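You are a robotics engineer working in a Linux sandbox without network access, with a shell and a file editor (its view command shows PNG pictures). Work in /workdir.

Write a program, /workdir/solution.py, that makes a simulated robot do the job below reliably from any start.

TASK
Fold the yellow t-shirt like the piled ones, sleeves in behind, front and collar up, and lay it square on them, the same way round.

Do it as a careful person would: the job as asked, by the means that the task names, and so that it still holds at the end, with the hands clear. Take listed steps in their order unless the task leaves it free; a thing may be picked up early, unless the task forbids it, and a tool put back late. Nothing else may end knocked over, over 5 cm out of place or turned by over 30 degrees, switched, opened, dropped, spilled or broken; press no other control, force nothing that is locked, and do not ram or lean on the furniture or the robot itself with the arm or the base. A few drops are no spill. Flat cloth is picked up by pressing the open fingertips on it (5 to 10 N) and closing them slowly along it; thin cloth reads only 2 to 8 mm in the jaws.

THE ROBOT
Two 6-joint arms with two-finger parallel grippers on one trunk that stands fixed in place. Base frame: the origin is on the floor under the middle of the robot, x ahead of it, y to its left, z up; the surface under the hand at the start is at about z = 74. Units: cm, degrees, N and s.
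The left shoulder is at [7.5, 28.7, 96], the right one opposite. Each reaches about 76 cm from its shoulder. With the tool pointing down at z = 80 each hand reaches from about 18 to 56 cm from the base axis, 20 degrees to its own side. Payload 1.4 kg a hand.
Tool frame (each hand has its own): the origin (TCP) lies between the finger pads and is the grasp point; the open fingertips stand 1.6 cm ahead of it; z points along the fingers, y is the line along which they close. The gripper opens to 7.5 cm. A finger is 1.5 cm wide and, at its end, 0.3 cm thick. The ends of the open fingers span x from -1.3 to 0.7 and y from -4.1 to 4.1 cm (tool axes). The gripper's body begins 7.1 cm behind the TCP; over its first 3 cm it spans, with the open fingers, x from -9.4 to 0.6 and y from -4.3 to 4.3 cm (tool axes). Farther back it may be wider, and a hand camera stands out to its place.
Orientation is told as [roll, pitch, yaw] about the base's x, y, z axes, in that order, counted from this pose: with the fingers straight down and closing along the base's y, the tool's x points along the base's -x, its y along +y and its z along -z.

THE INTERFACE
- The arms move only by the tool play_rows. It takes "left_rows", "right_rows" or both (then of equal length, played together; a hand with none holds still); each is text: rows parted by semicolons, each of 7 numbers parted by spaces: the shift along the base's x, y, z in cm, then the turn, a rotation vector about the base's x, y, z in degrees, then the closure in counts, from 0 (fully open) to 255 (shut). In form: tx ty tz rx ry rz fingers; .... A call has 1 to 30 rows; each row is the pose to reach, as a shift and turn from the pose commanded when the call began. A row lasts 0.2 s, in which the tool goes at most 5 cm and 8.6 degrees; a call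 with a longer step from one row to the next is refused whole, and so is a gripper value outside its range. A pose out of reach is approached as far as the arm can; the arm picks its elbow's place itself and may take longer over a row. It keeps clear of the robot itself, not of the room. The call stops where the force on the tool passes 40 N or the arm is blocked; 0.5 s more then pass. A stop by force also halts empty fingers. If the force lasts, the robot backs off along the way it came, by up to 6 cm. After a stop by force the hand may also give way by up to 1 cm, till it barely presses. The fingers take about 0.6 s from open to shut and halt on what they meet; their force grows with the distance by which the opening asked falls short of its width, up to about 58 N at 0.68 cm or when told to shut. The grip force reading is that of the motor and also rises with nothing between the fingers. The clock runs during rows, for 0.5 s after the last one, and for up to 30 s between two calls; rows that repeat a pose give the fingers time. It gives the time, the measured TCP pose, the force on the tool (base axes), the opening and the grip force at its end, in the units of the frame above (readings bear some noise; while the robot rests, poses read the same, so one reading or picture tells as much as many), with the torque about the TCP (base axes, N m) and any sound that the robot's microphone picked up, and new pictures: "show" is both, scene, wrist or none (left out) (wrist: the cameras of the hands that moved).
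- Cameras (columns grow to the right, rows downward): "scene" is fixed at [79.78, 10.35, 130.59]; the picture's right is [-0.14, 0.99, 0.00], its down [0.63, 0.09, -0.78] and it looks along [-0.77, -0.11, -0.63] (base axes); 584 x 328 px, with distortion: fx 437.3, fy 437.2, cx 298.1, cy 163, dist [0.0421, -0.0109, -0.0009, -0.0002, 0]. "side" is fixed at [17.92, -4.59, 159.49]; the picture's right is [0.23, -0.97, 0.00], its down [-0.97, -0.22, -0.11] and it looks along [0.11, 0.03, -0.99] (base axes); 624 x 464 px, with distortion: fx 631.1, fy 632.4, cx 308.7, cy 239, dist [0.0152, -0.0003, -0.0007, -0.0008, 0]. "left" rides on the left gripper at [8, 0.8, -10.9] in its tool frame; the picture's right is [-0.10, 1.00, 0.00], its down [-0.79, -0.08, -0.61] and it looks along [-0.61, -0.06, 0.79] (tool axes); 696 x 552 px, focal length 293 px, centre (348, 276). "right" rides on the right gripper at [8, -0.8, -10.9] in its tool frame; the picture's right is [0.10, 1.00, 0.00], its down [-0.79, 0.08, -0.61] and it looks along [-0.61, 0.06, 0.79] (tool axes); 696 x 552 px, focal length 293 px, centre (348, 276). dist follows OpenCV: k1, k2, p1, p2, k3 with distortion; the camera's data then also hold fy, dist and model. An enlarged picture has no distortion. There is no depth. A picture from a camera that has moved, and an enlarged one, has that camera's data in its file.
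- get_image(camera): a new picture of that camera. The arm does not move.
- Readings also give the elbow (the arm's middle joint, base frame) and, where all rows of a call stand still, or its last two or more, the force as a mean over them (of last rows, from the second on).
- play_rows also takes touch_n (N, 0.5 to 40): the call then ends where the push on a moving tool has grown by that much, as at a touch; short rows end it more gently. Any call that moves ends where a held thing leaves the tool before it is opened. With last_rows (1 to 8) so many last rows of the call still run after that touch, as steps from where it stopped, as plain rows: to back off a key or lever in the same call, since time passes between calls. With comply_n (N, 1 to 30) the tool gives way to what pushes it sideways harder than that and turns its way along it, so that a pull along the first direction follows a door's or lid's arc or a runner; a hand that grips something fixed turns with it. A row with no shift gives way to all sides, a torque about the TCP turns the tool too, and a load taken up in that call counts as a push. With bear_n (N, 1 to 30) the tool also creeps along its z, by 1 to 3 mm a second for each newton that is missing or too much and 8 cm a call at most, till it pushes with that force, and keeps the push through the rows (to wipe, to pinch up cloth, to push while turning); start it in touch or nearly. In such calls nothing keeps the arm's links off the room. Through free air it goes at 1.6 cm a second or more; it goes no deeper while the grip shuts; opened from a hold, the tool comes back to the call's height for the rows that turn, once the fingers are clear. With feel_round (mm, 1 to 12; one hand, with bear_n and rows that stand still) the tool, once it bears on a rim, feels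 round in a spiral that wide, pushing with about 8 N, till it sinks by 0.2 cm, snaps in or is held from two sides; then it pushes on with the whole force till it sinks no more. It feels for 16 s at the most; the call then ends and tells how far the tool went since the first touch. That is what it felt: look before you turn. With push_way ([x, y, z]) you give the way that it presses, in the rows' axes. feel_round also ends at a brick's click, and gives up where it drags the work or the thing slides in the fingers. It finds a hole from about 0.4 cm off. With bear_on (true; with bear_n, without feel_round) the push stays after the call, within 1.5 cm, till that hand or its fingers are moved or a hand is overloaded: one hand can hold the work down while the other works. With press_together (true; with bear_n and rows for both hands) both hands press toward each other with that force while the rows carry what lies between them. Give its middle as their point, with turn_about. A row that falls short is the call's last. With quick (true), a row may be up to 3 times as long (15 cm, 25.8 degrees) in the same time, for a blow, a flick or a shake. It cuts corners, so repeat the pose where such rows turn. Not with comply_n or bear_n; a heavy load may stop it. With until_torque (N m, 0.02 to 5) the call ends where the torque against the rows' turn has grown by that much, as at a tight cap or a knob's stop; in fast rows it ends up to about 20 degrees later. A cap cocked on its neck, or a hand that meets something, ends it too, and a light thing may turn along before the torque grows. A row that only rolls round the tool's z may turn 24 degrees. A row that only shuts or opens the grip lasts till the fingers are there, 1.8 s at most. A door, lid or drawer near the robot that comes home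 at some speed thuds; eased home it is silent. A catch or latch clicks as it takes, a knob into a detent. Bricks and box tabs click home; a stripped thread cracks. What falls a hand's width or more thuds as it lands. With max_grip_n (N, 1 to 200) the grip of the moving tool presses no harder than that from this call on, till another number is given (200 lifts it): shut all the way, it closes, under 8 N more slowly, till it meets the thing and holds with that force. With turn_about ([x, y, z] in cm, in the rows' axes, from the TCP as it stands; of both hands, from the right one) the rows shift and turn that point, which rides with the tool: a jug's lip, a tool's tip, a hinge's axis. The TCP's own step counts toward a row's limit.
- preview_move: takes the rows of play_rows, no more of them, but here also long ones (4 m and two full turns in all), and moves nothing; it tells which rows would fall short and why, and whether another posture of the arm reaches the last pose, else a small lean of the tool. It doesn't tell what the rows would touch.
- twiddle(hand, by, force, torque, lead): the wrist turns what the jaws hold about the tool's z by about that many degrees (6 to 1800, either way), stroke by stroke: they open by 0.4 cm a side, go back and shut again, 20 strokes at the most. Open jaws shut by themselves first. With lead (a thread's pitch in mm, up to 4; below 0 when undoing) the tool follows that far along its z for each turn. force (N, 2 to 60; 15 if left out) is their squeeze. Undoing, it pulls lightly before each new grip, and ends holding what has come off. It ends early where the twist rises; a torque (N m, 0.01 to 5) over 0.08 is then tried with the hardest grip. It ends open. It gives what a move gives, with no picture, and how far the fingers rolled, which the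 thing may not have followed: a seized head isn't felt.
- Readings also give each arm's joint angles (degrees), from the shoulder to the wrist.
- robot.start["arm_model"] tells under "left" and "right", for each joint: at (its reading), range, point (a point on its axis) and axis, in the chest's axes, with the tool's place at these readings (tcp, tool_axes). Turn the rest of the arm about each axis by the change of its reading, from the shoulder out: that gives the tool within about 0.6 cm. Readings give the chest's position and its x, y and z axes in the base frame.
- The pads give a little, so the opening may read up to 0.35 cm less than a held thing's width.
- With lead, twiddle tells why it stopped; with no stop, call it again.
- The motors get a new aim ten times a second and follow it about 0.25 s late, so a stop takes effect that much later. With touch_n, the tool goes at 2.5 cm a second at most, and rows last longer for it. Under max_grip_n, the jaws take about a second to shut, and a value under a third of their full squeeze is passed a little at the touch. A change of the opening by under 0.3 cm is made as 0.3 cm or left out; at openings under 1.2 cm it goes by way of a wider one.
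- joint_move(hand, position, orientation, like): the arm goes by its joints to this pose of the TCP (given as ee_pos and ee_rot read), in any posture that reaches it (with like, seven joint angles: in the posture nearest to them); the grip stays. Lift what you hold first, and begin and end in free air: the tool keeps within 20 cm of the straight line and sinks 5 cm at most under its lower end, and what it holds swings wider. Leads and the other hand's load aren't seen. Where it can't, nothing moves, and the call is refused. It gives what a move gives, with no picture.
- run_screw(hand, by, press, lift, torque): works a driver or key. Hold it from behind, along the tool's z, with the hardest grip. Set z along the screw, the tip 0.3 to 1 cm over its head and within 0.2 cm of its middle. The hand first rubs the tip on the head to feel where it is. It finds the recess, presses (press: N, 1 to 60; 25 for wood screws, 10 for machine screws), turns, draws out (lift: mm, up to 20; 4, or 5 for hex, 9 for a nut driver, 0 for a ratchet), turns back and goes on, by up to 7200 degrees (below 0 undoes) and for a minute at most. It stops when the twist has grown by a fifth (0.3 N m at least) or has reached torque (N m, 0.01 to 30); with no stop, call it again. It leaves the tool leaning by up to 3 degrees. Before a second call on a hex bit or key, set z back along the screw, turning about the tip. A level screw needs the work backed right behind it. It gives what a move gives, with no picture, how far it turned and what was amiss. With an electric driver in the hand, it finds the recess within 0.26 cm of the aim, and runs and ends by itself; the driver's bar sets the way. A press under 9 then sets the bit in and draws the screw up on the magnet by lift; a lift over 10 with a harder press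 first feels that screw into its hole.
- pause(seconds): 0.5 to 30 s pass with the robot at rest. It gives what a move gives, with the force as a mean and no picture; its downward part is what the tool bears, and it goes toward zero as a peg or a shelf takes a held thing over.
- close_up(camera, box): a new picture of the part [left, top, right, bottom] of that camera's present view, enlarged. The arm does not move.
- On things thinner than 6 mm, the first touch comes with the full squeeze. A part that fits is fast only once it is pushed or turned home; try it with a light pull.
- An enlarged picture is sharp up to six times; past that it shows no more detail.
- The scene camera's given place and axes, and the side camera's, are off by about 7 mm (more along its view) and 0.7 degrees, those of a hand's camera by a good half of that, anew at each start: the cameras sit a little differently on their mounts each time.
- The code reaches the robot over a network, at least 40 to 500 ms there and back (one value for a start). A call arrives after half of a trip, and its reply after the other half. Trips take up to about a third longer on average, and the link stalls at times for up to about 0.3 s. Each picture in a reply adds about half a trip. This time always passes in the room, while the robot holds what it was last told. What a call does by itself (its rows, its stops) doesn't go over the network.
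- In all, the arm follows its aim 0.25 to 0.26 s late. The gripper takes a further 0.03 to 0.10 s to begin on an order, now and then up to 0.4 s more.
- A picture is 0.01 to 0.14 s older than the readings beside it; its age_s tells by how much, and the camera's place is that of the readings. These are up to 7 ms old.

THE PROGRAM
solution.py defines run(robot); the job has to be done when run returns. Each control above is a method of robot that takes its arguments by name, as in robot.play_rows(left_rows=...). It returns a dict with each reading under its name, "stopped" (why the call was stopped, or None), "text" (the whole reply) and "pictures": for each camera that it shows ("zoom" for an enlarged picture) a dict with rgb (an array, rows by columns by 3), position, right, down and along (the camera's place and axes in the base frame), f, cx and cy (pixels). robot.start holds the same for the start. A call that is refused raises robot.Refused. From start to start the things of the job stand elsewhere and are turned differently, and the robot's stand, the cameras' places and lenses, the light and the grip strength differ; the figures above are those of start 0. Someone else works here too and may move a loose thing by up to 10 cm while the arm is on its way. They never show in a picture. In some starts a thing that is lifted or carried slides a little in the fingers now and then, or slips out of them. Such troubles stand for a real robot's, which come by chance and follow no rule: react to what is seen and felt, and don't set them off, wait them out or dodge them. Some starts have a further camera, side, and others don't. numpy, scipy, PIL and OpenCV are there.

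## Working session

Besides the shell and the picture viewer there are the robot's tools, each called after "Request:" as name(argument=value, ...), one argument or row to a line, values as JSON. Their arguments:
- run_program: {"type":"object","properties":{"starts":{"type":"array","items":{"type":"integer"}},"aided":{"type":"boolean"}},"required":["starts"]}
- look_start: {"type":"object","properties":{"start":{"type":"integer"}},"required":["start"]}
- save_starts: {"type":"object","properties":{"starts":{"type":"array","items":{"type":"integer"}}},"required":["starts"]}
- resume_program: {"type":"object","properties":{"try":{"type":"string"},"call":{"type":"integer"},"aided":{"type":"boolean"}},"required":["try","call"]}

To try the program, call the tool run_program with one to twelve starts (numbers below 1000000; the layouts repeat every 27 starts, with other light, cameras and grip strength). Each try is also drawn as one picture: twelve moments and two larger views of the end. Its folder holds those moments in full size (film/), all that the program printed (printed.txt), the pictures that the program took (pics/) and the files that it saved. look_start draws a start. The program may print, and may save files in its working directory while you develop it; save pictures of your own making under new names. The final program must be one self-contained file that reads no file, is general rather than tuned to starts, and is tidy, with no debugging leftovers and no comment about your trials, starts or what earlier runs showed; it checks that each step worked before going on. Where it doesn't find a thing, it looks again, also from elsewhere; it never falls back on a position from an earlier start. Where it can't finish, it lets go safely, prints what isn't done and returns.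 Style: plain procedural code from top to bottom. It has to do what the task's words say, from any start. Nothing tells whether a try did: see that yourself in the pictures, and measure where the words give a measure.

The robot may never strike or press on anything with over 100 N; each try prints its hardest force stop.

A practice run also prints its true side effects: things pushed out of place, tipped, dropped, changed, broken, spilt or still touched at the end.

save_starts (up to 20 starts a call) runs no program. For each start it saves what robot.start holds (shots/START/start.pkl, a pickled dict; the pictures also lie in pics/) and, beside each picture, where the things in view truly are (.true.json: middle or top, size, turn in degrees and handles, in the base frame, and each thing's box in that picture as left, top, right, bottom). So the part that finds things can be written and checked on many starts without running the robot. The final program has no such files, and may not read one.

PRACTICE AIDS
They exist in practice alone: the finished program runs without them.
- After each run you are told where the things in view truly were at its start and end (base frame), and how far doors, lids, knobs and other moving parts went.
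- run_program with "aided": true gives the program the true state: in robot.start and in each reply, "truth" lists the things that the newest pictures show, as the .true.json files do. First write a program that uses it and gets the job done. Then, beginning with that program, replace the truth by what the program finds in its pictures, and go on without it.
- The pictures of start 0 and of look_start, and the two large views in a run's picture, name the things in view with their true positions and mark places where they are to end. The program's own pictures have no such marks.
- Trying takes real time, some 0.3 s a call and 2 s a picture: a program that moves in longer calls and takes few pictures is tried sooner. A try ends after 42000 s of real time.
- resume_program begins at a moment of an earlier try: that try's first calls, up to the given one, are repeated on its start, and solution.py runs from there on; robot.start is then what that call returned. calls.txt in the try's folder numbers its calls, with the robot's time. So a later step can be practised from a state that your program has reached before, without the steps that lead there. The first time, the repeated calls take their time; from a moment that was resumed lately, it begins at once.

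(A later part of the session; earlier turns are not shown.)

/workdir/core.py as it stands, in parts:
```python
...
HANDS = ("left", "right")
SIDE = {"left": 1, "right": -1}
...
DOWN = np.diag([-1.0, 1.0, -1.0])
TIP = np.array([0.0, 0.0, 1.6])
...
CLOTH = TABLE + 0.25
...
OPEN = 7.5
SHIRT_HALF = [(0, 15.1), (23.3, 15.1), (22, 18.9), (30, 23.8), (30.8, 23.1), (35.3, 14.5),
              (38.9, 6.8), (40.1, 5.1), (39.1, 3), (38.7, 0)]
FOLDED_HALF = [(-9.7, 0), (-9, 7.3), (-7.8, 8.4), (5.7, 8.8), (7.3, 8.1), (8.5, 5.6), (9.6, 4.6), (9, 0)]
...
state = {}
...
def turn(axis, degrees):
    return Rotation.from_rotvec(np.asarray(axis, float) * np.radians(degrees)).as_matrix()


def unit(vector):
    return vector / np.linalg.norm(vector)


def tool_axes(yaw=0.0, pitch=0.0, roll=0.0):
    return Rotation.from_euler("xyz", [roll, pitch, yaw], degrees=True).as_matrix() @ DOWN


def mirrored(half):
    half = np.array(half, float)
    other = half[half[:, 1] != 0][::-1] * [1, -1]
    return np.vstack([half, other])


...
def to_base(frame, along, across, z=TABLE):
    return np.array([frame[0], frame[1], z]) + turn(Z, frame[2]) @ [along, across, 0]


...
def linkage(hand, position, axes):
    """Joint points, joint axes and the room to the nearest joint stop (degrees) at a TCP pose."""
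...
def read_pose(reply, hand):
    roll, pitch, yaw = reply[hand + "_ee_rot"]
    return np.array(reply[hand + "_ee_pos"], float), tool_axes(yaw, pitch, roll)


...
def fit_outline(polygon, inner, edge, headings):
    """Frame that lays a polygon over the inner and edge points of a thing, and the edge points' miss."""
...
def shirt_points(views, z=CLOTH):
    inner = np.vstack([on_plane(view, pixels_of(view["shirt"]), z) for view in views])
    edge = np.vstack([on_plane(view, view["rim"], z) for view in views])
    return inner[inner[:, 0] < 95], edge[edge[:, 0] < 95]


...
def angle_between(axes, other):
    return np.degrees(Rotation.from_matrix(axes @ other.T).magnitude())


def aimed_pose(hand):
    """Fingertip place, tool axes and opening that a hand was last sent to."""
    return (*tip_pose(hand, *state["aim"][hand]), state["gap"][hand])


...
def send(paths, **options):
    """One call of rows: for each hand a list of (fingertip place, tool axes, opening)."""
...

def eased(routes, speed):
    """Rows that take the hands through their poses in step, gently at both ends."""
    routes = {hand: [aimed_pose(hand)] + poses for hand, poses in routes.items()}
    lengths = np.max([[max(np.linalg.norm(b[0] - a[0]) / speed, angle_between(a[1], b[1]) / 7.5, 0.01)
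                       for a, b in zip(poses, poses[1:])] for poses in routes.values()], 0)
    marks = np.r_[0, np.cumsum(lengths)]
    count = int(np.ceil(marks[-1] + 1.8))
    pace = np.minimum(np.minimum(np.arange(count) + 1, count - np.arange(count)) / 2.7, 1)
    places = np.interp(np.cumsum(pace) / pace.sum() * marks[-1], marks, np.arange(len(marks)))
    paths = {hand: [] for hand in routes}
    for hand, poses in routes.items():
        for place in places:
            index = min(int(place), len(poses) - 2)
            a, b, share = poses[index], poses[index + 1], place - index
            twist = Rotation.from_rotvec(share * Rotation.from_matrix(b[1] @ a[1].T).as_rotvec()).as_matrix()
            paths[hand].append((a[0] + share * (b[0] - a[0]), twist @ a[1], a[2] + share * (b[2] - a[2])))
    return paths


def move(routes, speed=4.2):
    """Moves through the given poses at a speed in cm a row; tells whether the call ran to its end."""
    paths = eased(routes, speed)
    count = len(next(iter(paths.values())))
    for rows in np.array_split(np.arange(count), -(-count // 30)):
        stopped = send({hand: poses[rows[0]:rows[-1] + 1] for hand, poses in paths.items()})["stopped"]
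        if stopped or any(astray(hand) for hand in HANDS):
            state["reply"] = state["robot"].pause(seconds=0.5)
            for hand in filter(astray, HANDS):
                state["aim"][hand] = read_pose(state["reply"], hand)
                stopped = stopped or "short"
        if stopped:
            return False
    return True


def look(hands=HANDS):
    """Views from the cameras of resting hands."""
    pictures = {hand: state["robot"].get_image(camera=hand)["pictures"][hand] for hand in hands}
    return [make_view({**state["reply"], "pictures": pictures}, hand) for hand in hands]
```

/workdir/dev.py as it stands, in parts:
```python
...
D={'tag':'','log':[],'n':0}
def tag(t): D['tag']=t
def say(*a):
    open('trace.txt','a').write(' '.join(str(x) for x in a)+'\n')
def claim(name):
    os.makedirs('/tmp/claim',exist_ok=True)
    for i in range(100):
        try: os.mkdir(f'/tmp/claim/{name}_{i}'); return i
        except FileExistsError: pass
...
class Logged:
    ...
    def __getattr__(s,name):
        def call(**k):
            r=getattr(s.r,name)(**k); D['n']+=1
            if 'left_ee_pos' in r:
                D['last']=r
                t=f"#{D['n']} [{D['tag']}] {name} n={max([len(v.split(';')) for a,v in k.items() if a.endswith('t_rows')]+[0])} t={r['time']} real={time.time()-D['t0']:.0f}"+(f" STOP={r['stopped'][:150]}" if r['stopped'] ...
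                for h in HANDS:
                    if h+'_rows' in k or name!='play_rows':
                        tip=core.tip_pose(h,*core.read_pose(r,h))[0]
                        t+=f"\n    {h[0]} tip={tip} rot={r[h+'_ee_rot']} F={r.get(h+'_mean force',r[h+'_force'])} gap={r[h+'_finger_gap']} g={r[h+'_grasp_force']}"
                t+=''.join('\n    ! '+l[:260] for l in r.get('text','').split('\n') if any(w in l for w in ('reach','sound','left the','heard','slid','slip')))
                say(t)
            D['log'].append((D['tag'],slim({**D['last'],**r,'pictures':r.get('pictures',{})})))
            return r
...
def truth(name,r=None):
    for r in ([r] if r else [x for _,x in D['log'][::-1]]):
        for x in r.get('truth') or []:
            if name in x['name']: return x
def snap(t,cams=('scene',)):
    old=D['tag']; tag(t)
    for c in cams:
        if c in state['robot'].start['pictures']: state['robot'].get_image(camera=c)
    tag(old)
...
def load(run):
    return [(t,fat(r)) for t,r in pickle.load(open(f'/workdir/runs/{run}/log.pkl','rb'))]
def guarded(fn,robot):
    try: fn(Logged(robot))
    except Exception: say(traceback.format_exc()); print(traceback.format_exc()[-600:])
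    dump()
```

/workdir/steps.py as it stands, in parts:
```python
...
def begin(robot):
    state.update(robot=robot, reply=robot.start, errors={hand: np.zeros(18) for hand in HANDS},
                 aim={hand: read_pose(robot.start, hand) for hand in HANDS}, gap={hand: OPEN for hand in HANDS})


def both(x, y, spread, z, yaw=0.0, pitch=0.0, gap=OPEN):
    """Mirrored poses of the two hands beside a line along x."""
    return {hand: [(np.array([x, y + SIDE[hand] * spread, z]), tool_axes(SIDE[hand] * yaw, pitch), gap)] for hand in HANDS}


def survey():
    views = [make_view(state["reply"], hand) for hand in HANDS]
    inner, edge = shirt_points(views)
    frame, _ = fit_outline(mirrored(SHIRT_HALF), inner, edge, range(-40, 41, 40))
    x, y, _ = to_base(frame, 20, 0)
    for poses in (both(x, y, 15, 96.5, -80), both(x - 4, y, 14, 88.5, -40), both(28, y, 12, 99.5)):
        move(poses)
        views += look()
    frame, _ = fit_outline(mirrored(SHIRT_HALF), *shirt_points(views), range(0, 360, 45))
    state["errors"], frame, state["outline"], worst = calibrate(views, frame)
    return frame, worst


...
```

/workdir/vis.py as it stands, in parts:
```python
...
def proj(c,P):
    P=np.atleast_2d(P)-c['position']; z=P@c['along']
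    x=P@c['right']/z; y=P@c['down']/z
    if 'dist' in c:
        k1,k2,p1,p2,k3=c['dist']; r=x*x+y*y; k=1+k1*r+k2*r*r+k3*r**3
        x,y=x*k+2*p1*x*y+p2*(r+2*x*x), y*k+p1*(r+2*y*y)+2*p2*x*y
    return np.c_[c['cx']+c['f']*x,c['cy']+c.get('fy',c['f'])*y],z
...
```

View /workdir/v.png

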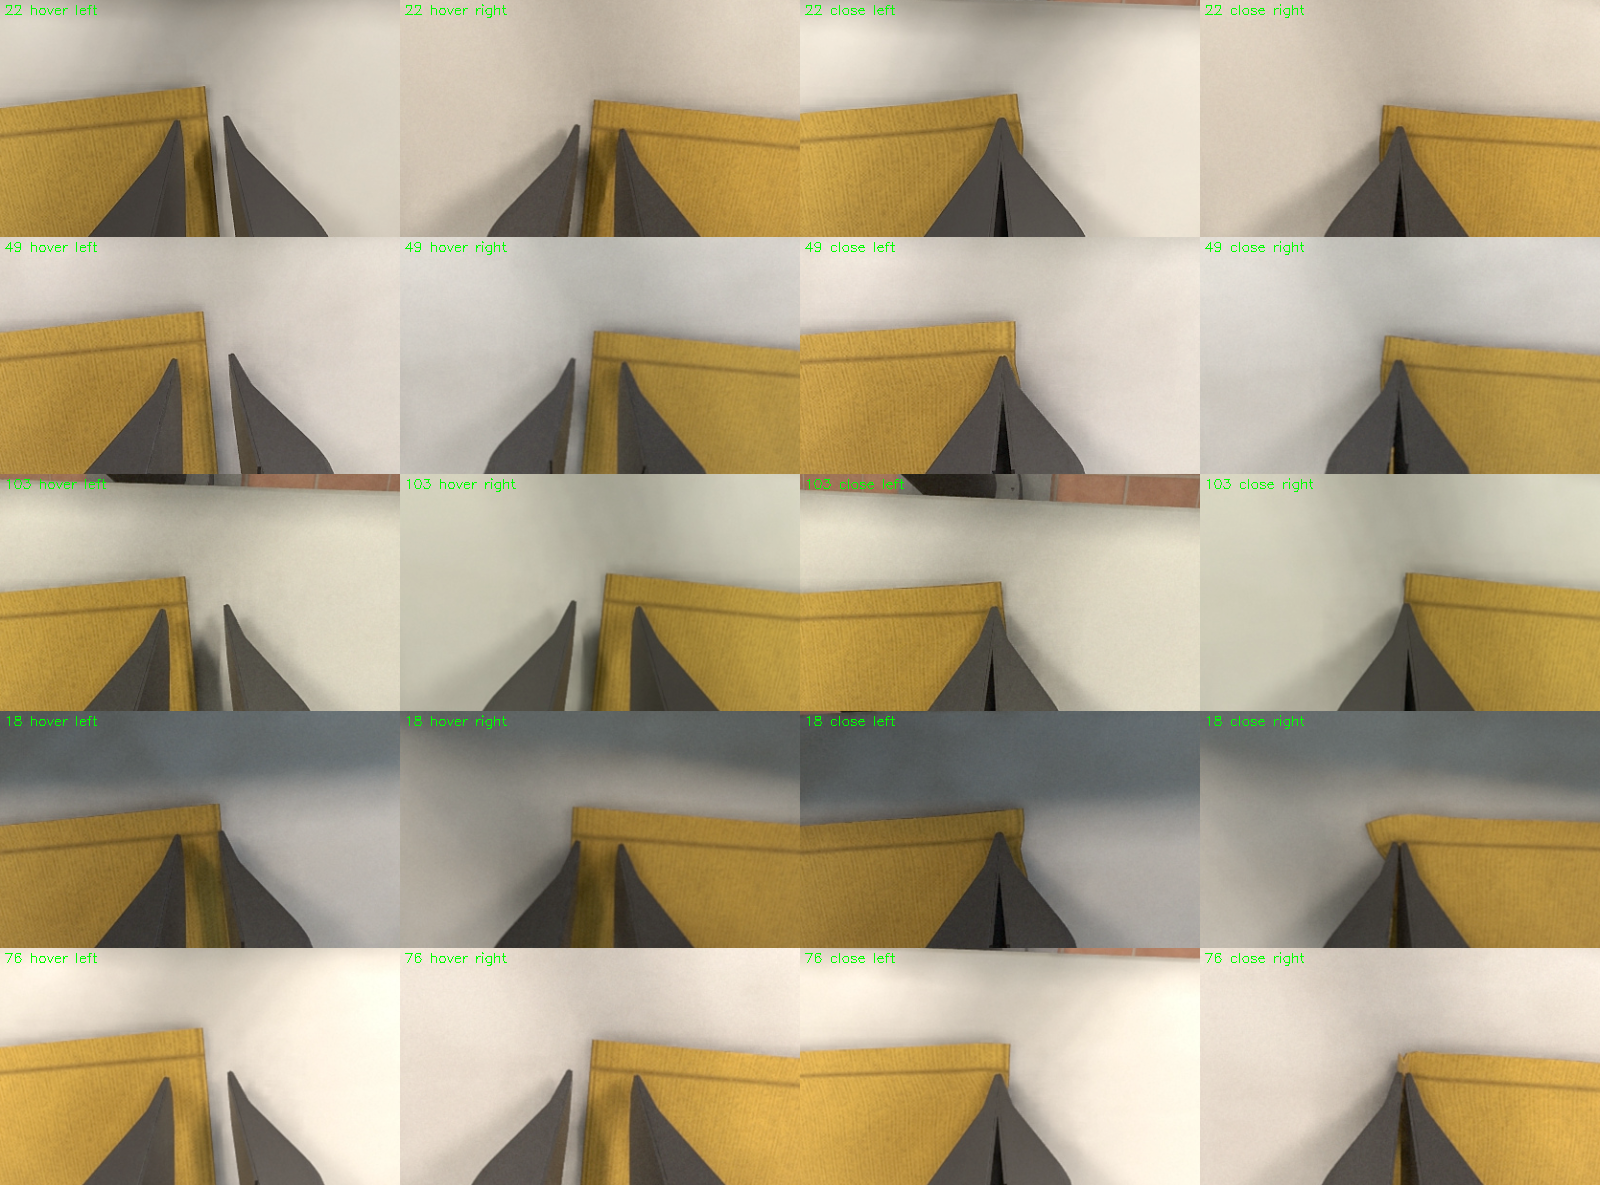

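```bash
cd /workdir; cat >> steps.py <<'E'


def room(hand, tip, axes):
    position = tip - axes @ TIP
    lens = position + axes @ [9.5, 0, -10.9]
    blocked = lens[0] < 19 and lens[2] < 88.5
    return -50 if blocked else linkage(hand, position, axes)[2]


def pinch(grips, gap, press=7, rows=5):
    """Presses the open fingertips on the cloth and shuts them along it."""
    move({hand: [(point + [0, 0, 0.3], axes, gap)] for hand, (point, axes) in grips.items()}, 2.5)
    bear = dict(bear_n=press, push_way=[0, 0, -1])
    send({hand: [aimed_pose(hand)] * 3 for hand in grips}, **bear)
    send({hand: [(aimed_pose(hand)[0] - [0, 0, 0.03 * (row + 1)], aimed_pose(hand)[1], gap * max(1 - (row + 1) / rows, 0))
                 for row in range(rows + 2)] for hand in grips}, **bear)
    for hand in grips:
        position, axes = state["aim"][hand]
        state["aim"][hand] = np.r_[position[:2], read_pose(state["reply"], hand)[0][2] - 0.8], axes


def clipped(outline, left, right):
    return np.c_[outline[:, 0], np.clip(outline[:, 1], right, left)]
E
cat > solution.py <<'E'
import sys; sys.path.insert(0,'/workdir')
from steps import *
from dev import *
# gap, H, mid back, drag, roll, half gap, half drag
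V=[(4,14.5,5,3,0,5,3),(4,14.5,5,3,30,6.5,3),(4,14.5,6,.7,0,5,6),(4,14.5,6,.7,30,4,3),
   (3.2,15,5,3,0,5,3),(3.2,15,6,.7,30,5,3),(5,14,5,3,30,6.5,6),(5,14,5,1.5,0,5,3),
   (4,17,5,3,0,4,6),(4,17,6,1.5,30,5,0),(4,12.5,5,1.5,30,5,3),(4,14.5,8,1.5,15,6.5,3)]
F=9.4
def cut(left,right):
    o=state['outline']; d=np.vstack([np.linspace(a,b,12,endpoint=False) for a,b in zip(o,np.roll(o,-1,0))])
    d=d[(d[:,1]<=left)&(d[:,1]>=right)]
    return cv2.approxPolyDP(d.astype(np.float32),.15,True)[:,0].astype(float)
def locate(frame,poly):
    x,y,_=to_base(frame,20,0)
    move(both(x,y,15,96.5,-80)); views=look()
    f,m=fit_outline(poly,*shirt_points(views,CLOTH+.3),[frame[2]]); say('located',f,np.percentile(abs(m),[50,90])); return f
def report(t):
    T=truth('yellow'); say(t,{k:T[k] for k in T if k not in('name','box')})
def fold(frame,s,gap,H,back,drag,roll,n):
    out=s*(turn(Z,frame[2])@Y); own='left' if s>0 else 'right'; other='right' if s>0 else 'left'
    we=-gap/2+drag
    way=[(-1.5,4,0),(-.9*H,H,0),(we-back,4.2,1),(we,.7,1)]
    best=None
    for near,far in ((own,other),(other,own)):
        plan={};sc=[]
        for h,u in ((near,2.8),(far,33.5)):
            P=to_base(frame,u,s*F,CLOTH); c=[]
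            for pitch in range(-40,31,5):
                A=tool_axes(frame[2],pitch)
                route=[(P+w*out+z*Z,turn(np.cross(out,Z),-roll*k*(h==own))@A,0) for w,z,k in way]
                c.append((min(12,room(h,P,A),*[room(h,a,b) for a,b,_ in route])-abs(pitch)*.05,pitch,P,A,route))
            c=max(c,key=lambda x:x[0]); plan[h]=c[2:]; sc.append(c[0]); say(h,u,c[:2])
        if best is None or min(sc)>best[0]+3: best=(min(sc),plan)
    plan=best[1]
    tag(f'hover{n}'); move({h:[(P+[1,0,7],A,gap)] for h,(P,A,_) in plan.items()})
    tag(f'pinch{n}'); pinch({h:(P,A) for h,(P,A,_) in plan.items()},gap); print([state['reply'][h+'_finger_gap'] for h in HANDS],end=' ')
    tag(f'apex{n}'); move({h:p[2][:2] for h,p in plan.items()},3); look(); snap(f'apex{n}')
    tag(f'laid{n}'); move({h:p[2][2:] for h,p in plan.items()},2); look()
    tag(f'open{n}'); move({h:[(p[2][-1][0]+[0,0,.3],p[2][-1][1],2.5),(p[2][-1][0]+[0,0,3]+out,p[2][-1][1],3.5)] for h,p in plan.items()},.8)
    move({h:[(p[0]+[2,0,12],p[1],5)] for h,p in plan.items()})
    frame=np.r_[frame[:2]+out[:2]*drag,frame[2]]
    return frame
def main(robot):
    k=claim('b'); gap,H,back,drag,roll,hgap,hdrag=V[k%12]; say('variant',k,V[k%12]); print(k,V[k%12])
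    begin(robot); tag('survey')
    frame,worst=survey(); say('frame',frame,'worst',worst)
    B=truth('blue')
    frame=fold(frame,-1,gap,H,back,drag,roll,1); tag('after1'); frame=locate(frame,cut(99,-F+.3)); snap('after1'); report('after1')
    frame=fold(frame,1,gap,H,back,drag,roll,2); tag('after2'); frame=locate(frame,cut(F-.3,-F+.3)); snap('after2'); report('after2')
    P=to_base(frame,18.8,0,CLOTH+.2); pile=np.r_[B['centre'][:2],B['yaw']+90]; top=78.
    end=-10.3+hgap/2
    way=[(end+19+hdrag,19.5),(end+12+hdrag*.7,15),(end+6+hdrag*.3,8),(end+2.5,3),(end,1.2)]
    c=[]
    for yaw in (90,-90):
        for tilt in range(-35,36,5):
            A=tool_axes(frame[2]+yaw,tilt); A2=tool_axes(pile[2]+yaw,tilt)
            route=[(P+[0,0,4],A,0),(P+[0,0,23],A,0)]+[(to_base(pile,u,0,top+z),A2,0) for u,z in way]
            c.append((min(10,room('right',P,A),*[room('right',a,b) for a,b,_ in route])-abs(tilt)*.1,yaw,tilt,A,route))
    c=max(c,key=lambda x:x[0]); say('half',c[:3]); A,route=c[3:]
    tag('hover3'); move({'left':[(np.array([33,30,97.]),tool_axes(-50),OPEN)],'right':[(P+[0,0,16],A,hgap)]}); move({'right':[(P+[0,0,4],A,hgap)]})
    tag('pinch3'); pinch({'right':(P,A)},hgap); print(state['reply']['right_finger_gap'])
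    tag('apex3'); move({'right':route[:2]},3); look(); snap('apex3')
    tag('over3'); move({'right':route[2:3]},3); look(); snap('over3')
    tag('laid3'); move({'right':route[3:]},2); look(['right']); snap('laid3')
    p,A2,_=route[-1]
    tag('open3'); move({'right':[(p+[0,0,.3],A2,2.5),(p+[0,0,4],A2,4)]},.8); move({'right':[(p+[4,0,19],A2,OPEN)]})
    tag('after3'); move({'right':[(to_base(pile,0,0,99),tool_axes(-20),OPEN)]}); look(['right']); snap('after3'); report('after3')
def run(robot): guarded(main,robot)
E
cat > fake.py <<'E'
"""Kinematic stand-in: checks that the program's code runs and its rows are legal."""
import pickle,sys,os,numpy as np,json
from scipy.spatial.transform import Rotation as Ro
import core,vis
from core import *
class Fake:
    class Refused(Exception): pass
    def __init__(s,n):
        s.start=pickle.load(open(f'/workdir/shots/{n}/start.pkl','rb')); s.r=dict(s.start); s.n=n
        th={}
        for c in ('left','right','scene','side'):
            try:
                for t in json.load(open(f'/workdir/shots/{n}/pics/000_{c}.true.json'))['things']: th[t['name']]=t
            except FileNotFoundError: pass
        s.start['truth']=s.r['truth']=list(th.values()); s.p={h:read_pose(s.start,h) for h in HANDS}; s.worst=99
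        from tmpl import frame
        o,u,v=frame([t for t in th.values() if 'yellow' in t['name']][0]); s.frame=np.r_[o,np.degrees(np.arctan2(u[1],u[0]))]
        B=[t for t in th.values() if 'blue' in t['name']][0]; s.pile=np.r_[B['centre'][:2],B['yaw']+90]
        s.mount={h:(s.p[h][1].T@(s.start['pictures'][h]['position']-s.p[h][0]),s.p[h][1].T@vis.axes(s.start['pictures'][h])) for h in HANDS}
    def play_rows(s,**k):
        for h in HANDS:
            if h+'_rows' not in k: continue
            R=np.array([[float(x) for x in r.split()] for r in k[h+'_rows'].split(';')]); assert len(R)<=30
            p0,A0=s.p[h]; p,A=p0,A0
            for r in R:
                q,B=p0+r[:3],Ro.from_rotvec(r[3:6],degrees=True).as_matrix()@A0
                assert np.linalg.norm(q-p)<=5 and angle_between(A,B)<=8.6 and 0<=r[6]<=255,(h,np.linalg.norm(q-p),angle_between(A,B))
                p,A=q,B; m=linkage(h,p,A)[2]
                if m<0 and m<s.worst+1: import dev; print('  !room',dev.D['tag'],h,p.round(0),round(m))
                s.worst=min(s.worst,m)
            s.p[h]=p,A; s.r[h+'_ee_pos']=list(p); s.r[h+'_ee_rot']=list(Ro.from_matrix(A@DOWN).as_euler('xyz',degrees=True))
            s.r[h+'_finger_gap']=max(.3,7.5*(1-R[-1,6]/255))
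        s.r['time']+=.2*len(R)+.5
        return {**s.r,'stopped':None,'pictures':{},'text':''}
    def pause(s,seconds): return {**s.r,'stopped':None,'pictures':{}}
    def get_image(s,camera):
        c=dict(s.start['pictures'][camera])
        if camera in HANDS:
            p,A=s.p[camera]; c['position']=p+A@s.mount[camera][0]; c['right'],c['down'],c['along']=(A@s.mount[camera][1]).T
            im=np.full((552,696,3),190,np.uint8)
            for f,poly,z,col in ((s.frame,mirrored(SHIRT_HALF),CLOTH,(180,140,30)),(s.pile,mirrored(FOLDED_HALF),77.3,(70,120,150))):
                uv,d=vis.proj(c,np.array([to_base(f,a,b,z) for a,b in poly]))
                if d.min()>1: cv2.fillPoly(im,[uv.round().astype(np.int32)],col)
            c['rgb']=im
        return {'pictures':{camera:c}}
if __name__=='__main__':
    os.makedirs('/tmp/fk',exist_ok=True); os.chdir('/tmp/fk')
    import solution,steps,dev
    solution.claim=lambda n:1
    for n in map(int,sys.argv[1:]):
        R=Fake(n)
        steps.calibrate=lambda v,f:({h:np.zeros(18) for h in HANDS},R.frame,mirrored(SHIRT_HALF),.1)
        open('trace.txt','w'); solution.run(R); print(n,'room',round(R.worst),'time',round(R.r['time']))
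E
python3 fake.py 17 18 0 1; grep -E "^(left|right|half)" /tmp/fk/trace.txt
```

```text
1 (4, 14.5, 5, 3, 30, 6.5, 3)
  !room survey right [ 39. -11.  99.] -1
  !room survey right [ 40. -10.  99.] -3
  !room survey right [ 41. -10.  99.] -5
  !room survey right [ 42. -10.  98.] -7
  !room survey right [ 43. -10.  98.] -9
  !room survey right [ 44. -10.  98.] -12
  !room survey right [ 45. -10.  98.] -14
[0.3, 0.3]   !room apex1 right [56.  8. 91.] -14
[0.3, 0.3]   !room after2 right [32.  9. 90.] -13
  !room after2 right [33.  7. 91.] -14
  !room after2 right [34.  5. 92.] -15
  !room after2 right [35.  3. 93.] -16
  !room after2 right [36.  1. 94.] -17
  !room after2 right [37. -1. 95.] -18
  !room hover3 right [43. -9. 98.] -18
  !room hover3 right [43. -8. 98.] -19
  !room hover3 right [43. -7. 98.] -18
  !room hover3 right [43. -7. 97.] -18
0.3
  !room over3 right [ 49. -39. 100.] -22
17 room -22 time 74
1 (4, 14.5, 5, 3, 30, 6.5, 3)
  !room survey right [39. -7. 97.] -1
  !room survey right [40. -7. 97.] -4
  !room survey right [41. -7. 98.] -7
  !room survey right [42. -7. 98.] -11
  !room survey right [43. -7. 98.] -15
  !room survey right [43. -7. 98.] -19
[0.3, 0.3] [0.3, 0.3]   !room after2 right [33.  4. 92.] -18
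  !room after2 right [34.  2. 93.] -19
  !room after2 right [35.  0. 94.] -19
  !room hover3 right [42. -8. 98.] -20
  !room hover3 right [42. -8. 98.] -19
  !room hover3 right [42. -7. 98.] -19
0.3
18 room -20 time 74
1 (4, 14.5, 5, 3, 30, 6.5, 3)
[0.3, 0.3]   !room apex1 right [52.  9. 91.] -3
[0.3, 0.3]   !room open2 right [25. 13. 89.] -3
  !room after2 right [26. 12. 89.] -4
  !room after2 right [27. 10. 90.] -6
  !room after2 right [28.  9. 90.] -7
  !room after2 right [29.  7. 91.] -8
  !room after2 right [30.  5. 92.] -8
  !room after2 right [31.  3. 93.] -7
  !room hover3 right [39.  5. 93.] -7
  !room hover3 right [39.  5. 93.] -13
  !room hover3 right [39.  6. 93.] -16
  !room hover3 right [39.  6. 91.] -16
  !room hover3 right [39.  6. 89.] -16
  !room hover3 right [39.  6. 85.] -16
  !room hover3 right [39.  6. 82.] -16
  !room hover3 right [39.  6. 81.] -16
  !room pinch3 right [39.  6. 80.] -16
  !room pinch3 right [39.  6. 79.] -16
  !room pinch3 right [39.  6. 78.] -16
  !room pinch3 right [39.  6. 77.] -16
  !room pinch3 right [39.  6. 77.] -16
  !room pinch3 right [39.  6. 77.] -16
  !room pinch3 right [39.  6. 77.] -16
  !room pinch3 right [39.  6. 77.] -16
  !room pinch3 right [39.  6. 77.] -16
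  !room pinch3 right [39.  6. 77.] -16
  !room pinch3 right [39.  6. 77.] -16
  !room pinch3 right [39.  6. 77.] -16
  !room pinch3 right [39.  6. 77.] -16
  !room pinch3 right [39.  6. 77.] -16
0.3
  !room apex3 right [39.  6. 78.] -16
  !room apex3 right [39.  6. 80.] -16
  !room apex3 right [39.  6. 83.] -16
  !room apex3 right [39.  6. 86.] -16
  !room apex3 right [39.  6. 88.] -16
  !room apex3 right [39.  6. 91.] -16
  !room apex3 right [39.  6. 94.] -16
  !room apex3 right [39.  6. 97.] -16
  !room apex3 right [39.  6. 99.] -16
  !room apex3 right [ 39.   6. 100.] -18
  !room over3 right [ 50. -30. 100.] -21
  !room over3 right [ 50. -32. 100.] -20
  !room over3 right [ 51. -33. 100.] -20
  !room laid3 right [ 50. -33. 100.] -20
0 room -21 time 73
1 (4, 14.5, 5, 3, 30, 6.5, 3)
[0.3, 0.3] [0.3, 0.3]   !room after2 right [30.  2. 92.] 0
  !room after2 right [31.  0. 93.] -1
  !room after2 right [32. -2. 94.] -1
  !room after2 right [33. -4. 95.] 0
  !room hover3 right [ 39. -11.  98.] 0
  !room hover3 right [ 39. -10.  98.] -1
  !room hover3 right [39. -9. 97.] -1
  !room hover3 right [39. -8. 97.] -1
  !room hover3 right [39. -8. 97.] -1
  !room hover3 right [39. -7. 97.] 0
  !room hover3 right [38.  2. 93.] -1
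  !room hover3 right [38.  2. 93.] -9
  !room hover3 right [38.  3. 93.] -16
  !room hover3 right [38.  3. 93.] -19
  !room hover3 right [38.  3. 91.] -19
  !room hover3 right [38.  3. 89.] -19
  !room hover3 right [38.  3. 85.] -19
  !room hover3 right [38.  3. 82.] -19
  !room hover3 right [38.  3. 81.] -19
  !room pinch3 right [38.  3. 80.] -19
  !room pinch3 right [38.  3. 79.] -19
  !room pinch3 right [38.  3. 78.] -19
  !room pinch3 right [38.  3. 77.] -19
  !room pinch3 right [38.  3. 77.] -19
  !room pinch3 right [38.  3. 77.] -19
  !room pinch3 right [38.  3. 77.] -19
  !room pinch3 right [38.  3. 77.] -19
  !room pinch3 right [38.  3. 77.] -19
  !room pinch3 right [38.  3. 77.] -19
  !room pinch3 right [38.  3. 77.] -19
  !room pinch3 right [38.  3. 77.] -19
  !room pinch3 right [38.  3. 77.] -19
  !room pinch3 right [38.  3. 77.] -19
0.3
  !room apex3 right [38.  3. 78.] -19
  !room apex3 right [38.  3. 80.] -19
  !room apex3 right [38.  3. 83.] -19
  !room apex3 right [38.  3. 86.] -19
  !room apex3 right [38.  3. 88.] -19
  !room apex3 right [38.  3. 91.] -19
  !room apex3 right [38.  3. 94.] -19
  !room apex3 right [38.  3. 97.] -19
  !room apex3 right [38.  3. 99.] -19
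  !room apex3 right [ 38.   3. 100.] -19
1 room -19 time 73
right 2.8 (np.float64(-5.8964369990637095), 30)
left 33.5 (10.0, -40)
left 2.8 (11.25, 15)
right 33.5 (np.float64(6.341094453931497), -40)
left 2.8 (np.float64(1.0048953914193959), 25)
right 33.5 (np.float64(8.425825261144794), -40)
right 2.8 (11.25, 15)
left 33.5 (10.0, -40)
half (np.float64(-19.517890416268244), -90, 5)
```

```bash
cd /workdir; for s in 18 76 103; do head -8 runs/006_start$s/trace.txt | cut -c1-330; done; grep -h "!" runs/006*/trace.txt | cut -c1-200 | sort | uniq -c | sort -rn | head; python3 - <<'E'
import pickle,numpy as np
r=pickle.load(open('shots/0/start.pkl','rb'))
for j in r['arm_model']['right']['joints'] if 'joints' in r['arm_model']['right'] else r['arm_model']['right'].items(): print(j)
E
```

```text
variant 2 (2, -0.6, 1.8, 4, 7)
#1 [survey] play_rows n=13 t=2.8 real=6
    l tip=[41.04 21.4  95.75] rot=[0.8, -0.5, -56.1] F=[-5.3, 1.2, -1.9] gap=7.5 g=0.1
    r tip=[39.94 -6.65 95.28] rot=[-0.7, -3.0, 50.0] F=[-6.4, -5.4, -4.0] gap=7.5 g=0.2
    ! right hand out of reach, approached as far as the arm can: row 9 (row 9: joint 4 at its end (1 is at the shoulder); short by 1.1 cm and 7.0 degrees)
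#2 [survey] pause n=0 t=3.8 real=8
    l tip=[41.06 21.48 95.78] rot=[0.7, -0.3, -57.4] F=[-4.84, 1.33, -1.58] gap=7.5 g=0.1
    r tip=[40.08 -6.59 95.33] rot=[-0.8, -3.2, 50.6] F=[-5.73, -4.52, -3.31] gap=7.5 g=0.1
variant 1 (3, 0.6, 1.8, 5, 7)
#1 [survey] play_rows n=13 t=2.6 real=6
    l tip=[40.38 16.62 95.22] rot=[0.8, -0.8, -41.9] F=[-5.7, 1.9, -2.6] gap=7.5 g=0.1
    r tip=[36.91 -9.33 97.63] rot=[0.2, -1.0, 39.2] F=[-5.4, -3.7, -2.9] gap=7.5 g=0.1
    ! right hand out of reach, approached as far as the arm can: row 7 (row 7: joint 4 at its end (1 is at the shoulder); short by 1.1 cm and 4.0 degrees)
#2 [survey] pause n=0 t=4.0 real=8
    l tip=[40.32 16.8  95.22] rot=[0.6, -0.2, -43.2] F=[-5.18, 1.75, -1.7] gap=7.5 g=0.1
    r tip=[36.88 -9.38 97.68] rot=[0.2, -0.9, 39.8] F=[-4.7, -2.68, -2.58] gap=7.5 g=0.0
variant 7 (3, 1.2, 1.8, 5, 7)
#1 [survey] play_rows n=13 t=2.6 real=7
    l tip=[43.77 19.71 95.56] rot=[0.1, -1.1, -49.1] F=[-5.4, 1.9, -1.6] gap=7.5 g=0.1
    r tip=[ 41.41 -10.57  95.28] rot=[0.0, -1.0, 47.4] F=[-5.3, -3.0, -0.9] gap=7.5 g=0.0
    ! right hand out of reach, approached as far as the arm can: row 8 (row 8: joint 4 at its end (1 is at the shoulder); short by 0.6 cm and 2.0 degrees)
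#2 [survey] pause n=0 t=3.8 real=9
    l tip=[43.91 19.79 95.59] rot=[0.2, -1.2, -50.3] F=[-4.43, 0.98, -1.69] gap=7.5 g=0.0
    r tip=[ 41.36 -10.69  95.27] rot=[0.1, -0.7, 48.3] F=[-4.51, -2.71, -1.45] gap=7.5 g=0.0
      2     ! right hand out of reach, approached as far as the arm can: row 9 (row 9: joint 4 at its end (1 is at the shoulder); short by 0.6 cm and 4.0 degrees)
      2     ! left hand out of reach, approached as far as the arm can: row 13 (row 13: joint 4 at its end (1 is at the shoulder); short by 0.3 cm and 3.0 degrees)
      1     ! right hand out of reach, approached as far as the arm can: row 9 (row 9: joint 4 at its end (1 is at the shoulder); short by 1.6 cm and 7.0 degrees)
      1     ! right hand out of reach, approached as far as the arm can: row 9 (row 9: joint 4 at its end (1 is at the shoulder); short by 1.1 cm and 7.0 degrees)
      1     ! right hand out of reach, approached as far as the arm can: row 8 (row 8: joint 4 at its end (1 is at the shoulder); short by 1.2 cm and 7.0 degrees)
      1     ! right hand out of reach, approached as far as the arm can: row 8 (row 8: joint 4 at its end (1 is at the shoulder); short by 1.2 cm and 5.0 degrees)
      1     ! right hand out of reach, approached as far as the arm can: row 8 (row 8: joint 4 at its end (1 is at the shoulder); short by 0.6 cm and 2.0 degrees)
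      1     ! right hand out of reach, approached as far as the arm can: row 7 (row 7: joint 4 at its end (1 is at the shoulder); short by 1.1 cm and 4.0 degrees)
      1     ! right hand out of reach, approached as far as the arm can: row 7 (row 7: joint 4 at its end (1 is at the shoulder); short by 0.8 cm and 3.0 degrees)
      1     ! right hand out of reach, approached as far as the arm can: row 10 (row 10: joint 4 at its end (1 is at the shoulder); short by 1.2 cm and 7.0 degrees)
('at', [31.15, 16.24, 0.0, 80.71, 82.69, 89.64, 30.56])
('range', [[-148.0, 173.0], [-88.0, 118.0], [0.0, 0.0], [2.0, 175.0], [-88.0, 88.0], [2.0, 178.0], [-118.0, 118.0]])
('point', [[6.0, -30.0, -4.09], [7.71, -28.96, 0.0], [7.71, -28.96, 0.0], [14.03, -25.14, 25.35], [35.46, -12.19, 28.34], [38.88, -10.12, 20.96], [35.51, -12.13, 17.41]])
('axis', [[0.0, 0.0, 1.0], [-0.5173, 0.8558, 0.0], [0.0, 0.0, 0.0], [-0.5173, 0.8558, 0.0], [-0.5173, 0.8558, 0.0], [-0.8558, -0.5173, -0.0063], [0.0021, 0.0086, -1.0]])
('slides', [False, False, False, False, False, False, False])
('tcp', [31.14, -12.07, 4.3])
('tool_axes', [[-0.9999, -0.0104, -0.0022], [-0.0104, 0.9999, 0.0086], [0.0021, 0.0086, -1.0]])
```

```bash
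cd /workdir; cat > t5.py <<'E'
from steps import *
import fake
print('pinch room, yaw -90, by tilt (-30,-15,0,15,30)')
for th in (0,10,20):
    for x in (38,43,48):
        print(th,x,' | '.join(f'{y}: '+' '.join('%3d'%room('right',np.array([x,y,74.4]),tool_axes(th-90,t)) for t in (-30,-15,0,15,30)) for y in (-8,-3,2,7)))
print('pile: room at far/high and near/low by tilt')
for n in range(27):
    p=fake.Fake(n).pile; s=f'{n:2d} {p.round(0)} '
    for yaw in (-90,90):
        s+=f' yaw {yaw}: '+' '.join('%3d/%3d'%(linkage('right',to_base(p,6,0,93)-tool_axes(p[2]+yaw,t)@TIP,tool_axes(p[2]+yaw,t))[2],linkage('right',to_base(p,-8,0,79)-tool_axes(p[2]+yaw,t)@TIP,tool_axes(p[2]+yaw,t))[2]) for t in (-25,0,25))
    print(s)
E
python3 t5.py
```

```text
pinch room, yaw -90, by tilt (-30,-15,0,15,30)
0 38 -8: -16  -8   0   5   9 | -3: -21 -13  -7  -2   1 | 2: -25 -18 -12  -8  -6 | 7: -28 -22 -17 -14 -13
0 43 -8: -12  -4   2   7  12 | -3: -17  -9  -3   1   4 | 2: -21 -14  -8  -4  -2 | 7: -29 -18 -13 -10  -8
0 48 -8:  -8  -1   5  10  13 | -3: -13  -6   0   3   6 | 2: -27 -10  -5  -1   0 | 7: -45 -21  -9  -6  -5
10 38 -8:  -7   1   9  16  21 | -3: -12  -3   3   8  13 | 2: -16  -8  -2   2   5 | 7: -19 -12  -6  -2   0
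10 43 -8:  -2   5  12  18  24 | -3:  -7   0   6  12  16 | 2: -11  -4   1   6   9 | 7: -23  -8  -2   0   3
10 48 -8:   1   9  15  20  25 | -3:  -7   3   9  14  18 | 2: -21  -3   5   9  12 | 7: -39 -19  -2   4   6
20 38 -8:   3  12  19  26  33 | -3:  -2   6  13  19  25 | 2:  -6   1   8  13  18 | 7: -10  -2   3   8  11
20 43 -8:   7  16  23  29  35 | -3:   2  10  17  22  28 | 2:  -1   5  12  17  21 | 7: -17   0   7  11  15
20 48 -8:  11  19  25  31  27 | -3:   3  13  20  23  22 | 2: -14  -1   8  14  16 | 7: -33 -18  -6   2   7
pile: room at far/high and near/low by tilt
 0 [ 37. -39.  24.]  yaw -90:  31/ 70  13/ 51 -10/ 26 yaw 90: -13/-30   0/-17   9/ -3
 1 [ 33. -41.  25.]  yaw -90:  35/ 74  16/ 52  -6/ 26 yaw 90: -19/-38  -5/-27   4/-14
 2 [ 30. -40.  26.]  yaw -90:  34/ 74  18/ 54   0/ 30 yaw 90: -18/-41  -4/-28   8/-12
 3 [ 38. -43.  28.]  yaw -90:  34/ 75  10/ 48 -26/ 18 yaw 90: -21/-39 -10/-29  -2/-21
 4 [ 43. -34.  11.]  yaw -90:  15/ 44   6/ 50 -10/ 34 yaw 90:  -5/ -2  10/ 14  18/ 29
 5 [ 38. -32.   4.]  yaw -90:  14/ 28  13/ 47   7/ 45 yaw 90:   7/  8  14/ 28  15/ 47
 6 [ 40. -39.   1.]  yaw -90:  17/ 42  10/ 52  -2/ 37 yaw 90:   0/ -2  13/ 16  19/ 32
 7 [ 40. -43.   9.]  yaw -90:  23/ 61   6/ 49 -21/ 27 yaw 90:  -9/-17   8/ -2  17/ 11
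 8 [ 38. -44.  34.]  yaw -90:  37/ 78   9/ 46 -30/ 14 yaw 90: -27/-45 -17/-38 -10/-33
 9 [ 41. -35.   5.]  yaw -90:  15/ 37  10/ 52   0/ 39 yaw 90:   1/  1  12/ 20  17/ 37
10 [ 36. -41.   0.]  yaw -90:  21/ 46  13/ 54   0/ 38 yaw 90:   2/ -7  16/ 11  23/ 30
11 [ 33. -45.  -6.]  yaw -90:  23/ 51  15/ 54   1/ 37 yaw 90:   1/-12  15/  7  26/ 27
12 [ 43. -41.  30.]  yaw -90:  30/ 73   0/ 44 -27/ 12 yaw 90: -25/-34  -8/-24  -1/-16
13 [ 25. -33.   6.]  yaw -90:  20/ 33  20/ 53  13/ 46 yaw 90:   7/-13  20/ 25  21/ 56
14 [ 36. -40. -27.]  yaw -90:   7/  5  15/ 26  17/ 45 yaw 90:  15/ 30  14/ 49   6/ 44
15 [ 42. -49.  22.]  yaw -90:  29/ 73  -9/ 40 -29/  5 yaw 90: -32/-36 -12/-28  -6/-22
16 [ 28. -30.  21.]  yaw -90:  24/ 49  20/ 56  10/ 43 yaw 90:   1/-19  19/ 10  24/ 45
17 [ 34. -38.  -2.]  yaw -90:  20/ 38  16/ 55   6/ 42 yaw 90:   7/ -2  17/ 19  21/ 40
18 [ 33. -38.  18.]  yaw -90:  29/ 68  17/ 55   0/ 34 yaw 90:  -8/-26   6/ -8  19/ 11
19 [ 33. -33.  38.]  yaw -90:  33/ 73  17/ 54  -1/ 30 yaw 90: -16/-37  -2/-24  10/ -7
20 [ 34. -27. -31.]  yaw -90: -11/-30   3/-14  16/  4 yaw 90:  31/ 70  17/ 54   0/ 32
21 [ 40. -43. -28.]  yaw -90:   1/  9   9/ 26  11/ 42 yaw 90:  10/ 30   8/ 46   0/ 42
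22 [ 37. -36.  15.]  yaw -90:  24/ 55  14/ 53  -1/ 35 yaw 90:  -1/-15  13/  3  24/ 22
23 [ 40. -34.  10.]  yaw -90:  18/ 43  10/ 52  -2/ 37 yaw 90:   0/ -3  13/ 14  20/ 31
24 [ 35. -40.  15.]  yaw -90:  29/ 68  14/ 53  -4/ 30 yaw 90:  -9/-25   4/ -9  16/  7
25 [ 44. -42.  -5.]  yaw -90:   6/ 37  -1/ 48 -20/ 35 yaw 90: -12/  4   3/ 20  10/ 34
26 [ 39. -47.  10.]  yaw -90:  27/ 69   6/ 48 -27/ 22 yaw 90: -13/-25   1/-12   9/  0
```

```bash
cd /workdir; python3 - <<'E'
s=open('core.py').read()
s=s.replace('''def eased(routes, speed):''','''def within_reach(hand, tip, axes):
    """The tool axes, leant outward as far as it takes for the arm to reach a place."""
    across = np.cross(unit((tip - [6.0, 30.0 * SIDE[hand], 0]) * [1, 1, 0]), Z)
    best, most = axes, -np.inf
    for lean in np.arange(0, 45, 0.75):
        leant = turn(across, lean) @ axes
        room = linkage(hand, tip - leant @ TIP, leant)[2]
        if room >= 5:
            return leant
        if room - 0.3 * lean > most:
            best, most = leant, room - 0.3 * lean
    return best


def eased(routes, speed):''')
s=s.replace('''    routes = {hand: [aimed_pose(hand)] + poses for hand, poses in routes.items()}
''','''    routes = {hand: split(hand, [aimed_pose(hand)] + poses) for hand, poses in routes.items()}
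''')
s=s.replace('''def eased(routes, speed):''','''def between(a, b, share):
    twist = Rotation.from_rotvec(share * Rotation.from_matrix(b[1] @ a[1].T).as_rotvec()).as_matrix()
    return a[0] + share * (b[0] - a[0]), twist @ a[1], a[2] + share * (b[2] - a[2])


def split(hand, poses):
    steps = [between(a, b, share) for a, b in zip(poses, poses[1:]) for share in (0.25, 0.5, 0.75, 1)]
    return poses[:1] + [(tip, within_reach(hand, tip, axes), gap) for tip, axes, gap in steps]


def eased(routes, speed):''')
a=s.index("    paths = {hand: [] for hand in routes}"); b=s.index("def move(")
s=s[:a]+'''    starts = np.minimum(places.astype(int), len(lengths) - 1)
    return {hand: [between(poses[start], poses[start + 1], place - start) for start, place in zip(starts, places)]
            for hand, poses in routes.items()}


'''+s[b:]
s=s.replace("angle_between(a[1], b[1]) / 7.5, 0.01)","angle_between(a[1], b[1]) / 7.5, 0.003)")
open('core.py','w').write(s)
s=open('steps.py').read()
s=s.replace("both(x, y, 15, 96.5, -80)","both(min(x, 44), y, 16, 94, -80)")
open('steps.py','w').write(s)
s=open('solution.py').read()
s=s.replace("both(x,y,15,96.5,-80)","both(min(x,44),y,16,94,-80)")
s=s.replace("def fold(frame,s,gap,H,back,drag,roll,n):","def fold(frame,s,gap,H,back,drag,roll,n,spin=0):")
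s=s.replace("""                c.append((min(12,room(h,P,A),*[room(h,a,b) for a,b,_ in route])""","""                pivot=to_base(frame,33.5,s*F)
                for i,share in ((2,.6),(3,1)):
                    T=turn(Z,spin*share); route[i]=(pivot+T@(route[i][0]-pivot),T@route[i][1],0)
                c.append((min(12,room(h,P,A),*[room(h,a,b)+10 for a,b,_ in route])""")
s=s.replace("    frame=np.r_[frame[:2]+out[:2]*drag,frame[2]]","    o=pivot+turn(Z,spin)@(to_base(frame,0,0)+out*drag-pivot); frame=np.r_[o[:2],frame[2]+spin]")
s=s.replace("frame=fold(frame,-1,gap,H,back,drag,roll,1)","spin=max(0,(12+to_base(frame,19,0)[1]-frame[2])/1.27) if B['yaw']+90>5 else 0; say('spin',spin)\n    frame=fold(frame,-1,gap,H,back,drag,roll,1,spin)")
s=s.replace("*[room('right',a,b) for a,b,_ in route])-abs(tilt)*.1","*[room('right',a,b)+5 for a,b,_ in route])-abs(tilt)*.3")
open('solution.py','w').write(s)
E
for n in 17 18 22 0; do python3 fake.py $n | tail -8; grep -E "^(left|right|half|spin)" /tmp/fk/trace.txt | sed 's/np.float64//g' | cut -c1-60 | tr '\n' ';'; echo; done
```

```text
1 (4, 14.5, 5, 3, 30, 6.5, 3)
[0.3, 0.3] [0.3, 0.3] 0.3
17 room 3 time 72
spin 0;right 2.8 ((-7.949089995371708), 20);left 33.5 (10.0, -40);left 2.8 (11.25, 15);right 33.5 ((-4.392340643536031), -40);left 2.8 (11.5, 10);right 33.5 ((-8.495723720386835), -40);right 2.8 (11.5, 10);left 33.5 (10.0, -40);half ((-13.453802979964507), 90, -15);
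  !room apex3 right [41.  6. 86.] -11
  !room apex3 right [41.  6. 88.] -11
  !room apex3 right [41.  6. 91.] -11
  !room apex3 right [41.  6. 94.] -11
  !room apex3 right [41.  6. 97.] -11
  !room apex3 right [41.  6. 99.] -11
  !room apex3 right [ 41.   6. 100.] -16
18 room -16 time 75
spin 11.335102710194846;right 2.8 ((6.132764504231275), 15);left 33.5 (10.0, -40);left 2.8 (11.25, 15);right 33.5 ((-3.7869522933069604), -40);left 2.8 (11.25, 15);right 33.5 ((-8.063945366351007), -40);right 2.8 (11.25, 15);left 33.5 (10.25, -35);half ((-12.551447481931149), -90, 5);
1 (4, 14.5, 5, 3, 30, 6.5, 3)
[0.3, 0.3] [0.3, 0.3] 0.3
22 room 3 time 74
spin 7.060644452015431;right 2.8 (12.0, 0);left 33.5 ((-7.72159945343838), -40);left 2.8 (12.0, 0);right 33.5 ((-16.903383900778913), -40);left 2.8 (12.0, 0);right 33.5 ((-20.53435990621353), -40);right 2.8 (12.0, 0);left 33.5 ((-1.7771636249937544), -40);half ((-22.92168666693337), 90, 30);
  !room open3 right [ 31. -42.  83.] -18
  !room open3 right [ 31. -42.  84.] -18
  !room open3 right [ 31. -42.  85.] -18
  !room open3 right [ 31. -42.  85.] -18
  !room open3 right [ 31. -42.  86.] -18
  !room open3 right [ 31. -42.  87.] -18
  !room open3 right [ 32. -42.  90.] -17
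0 room -18 time 73
spin 11.997099788453687;right 2.8 (11.25, 15);left 33.5 (10.25, -35);left 2.8 (11.25, 15);right 33.5 ((6.3799487608230905), -40);left 2.8 (10.75, 25);right 33.5 ((2.3673373982202435), -40);right 2.8 (11.25, 15);left 33.5 (10.5, -30);half ((-16.029378722419075), 90, -5);
```

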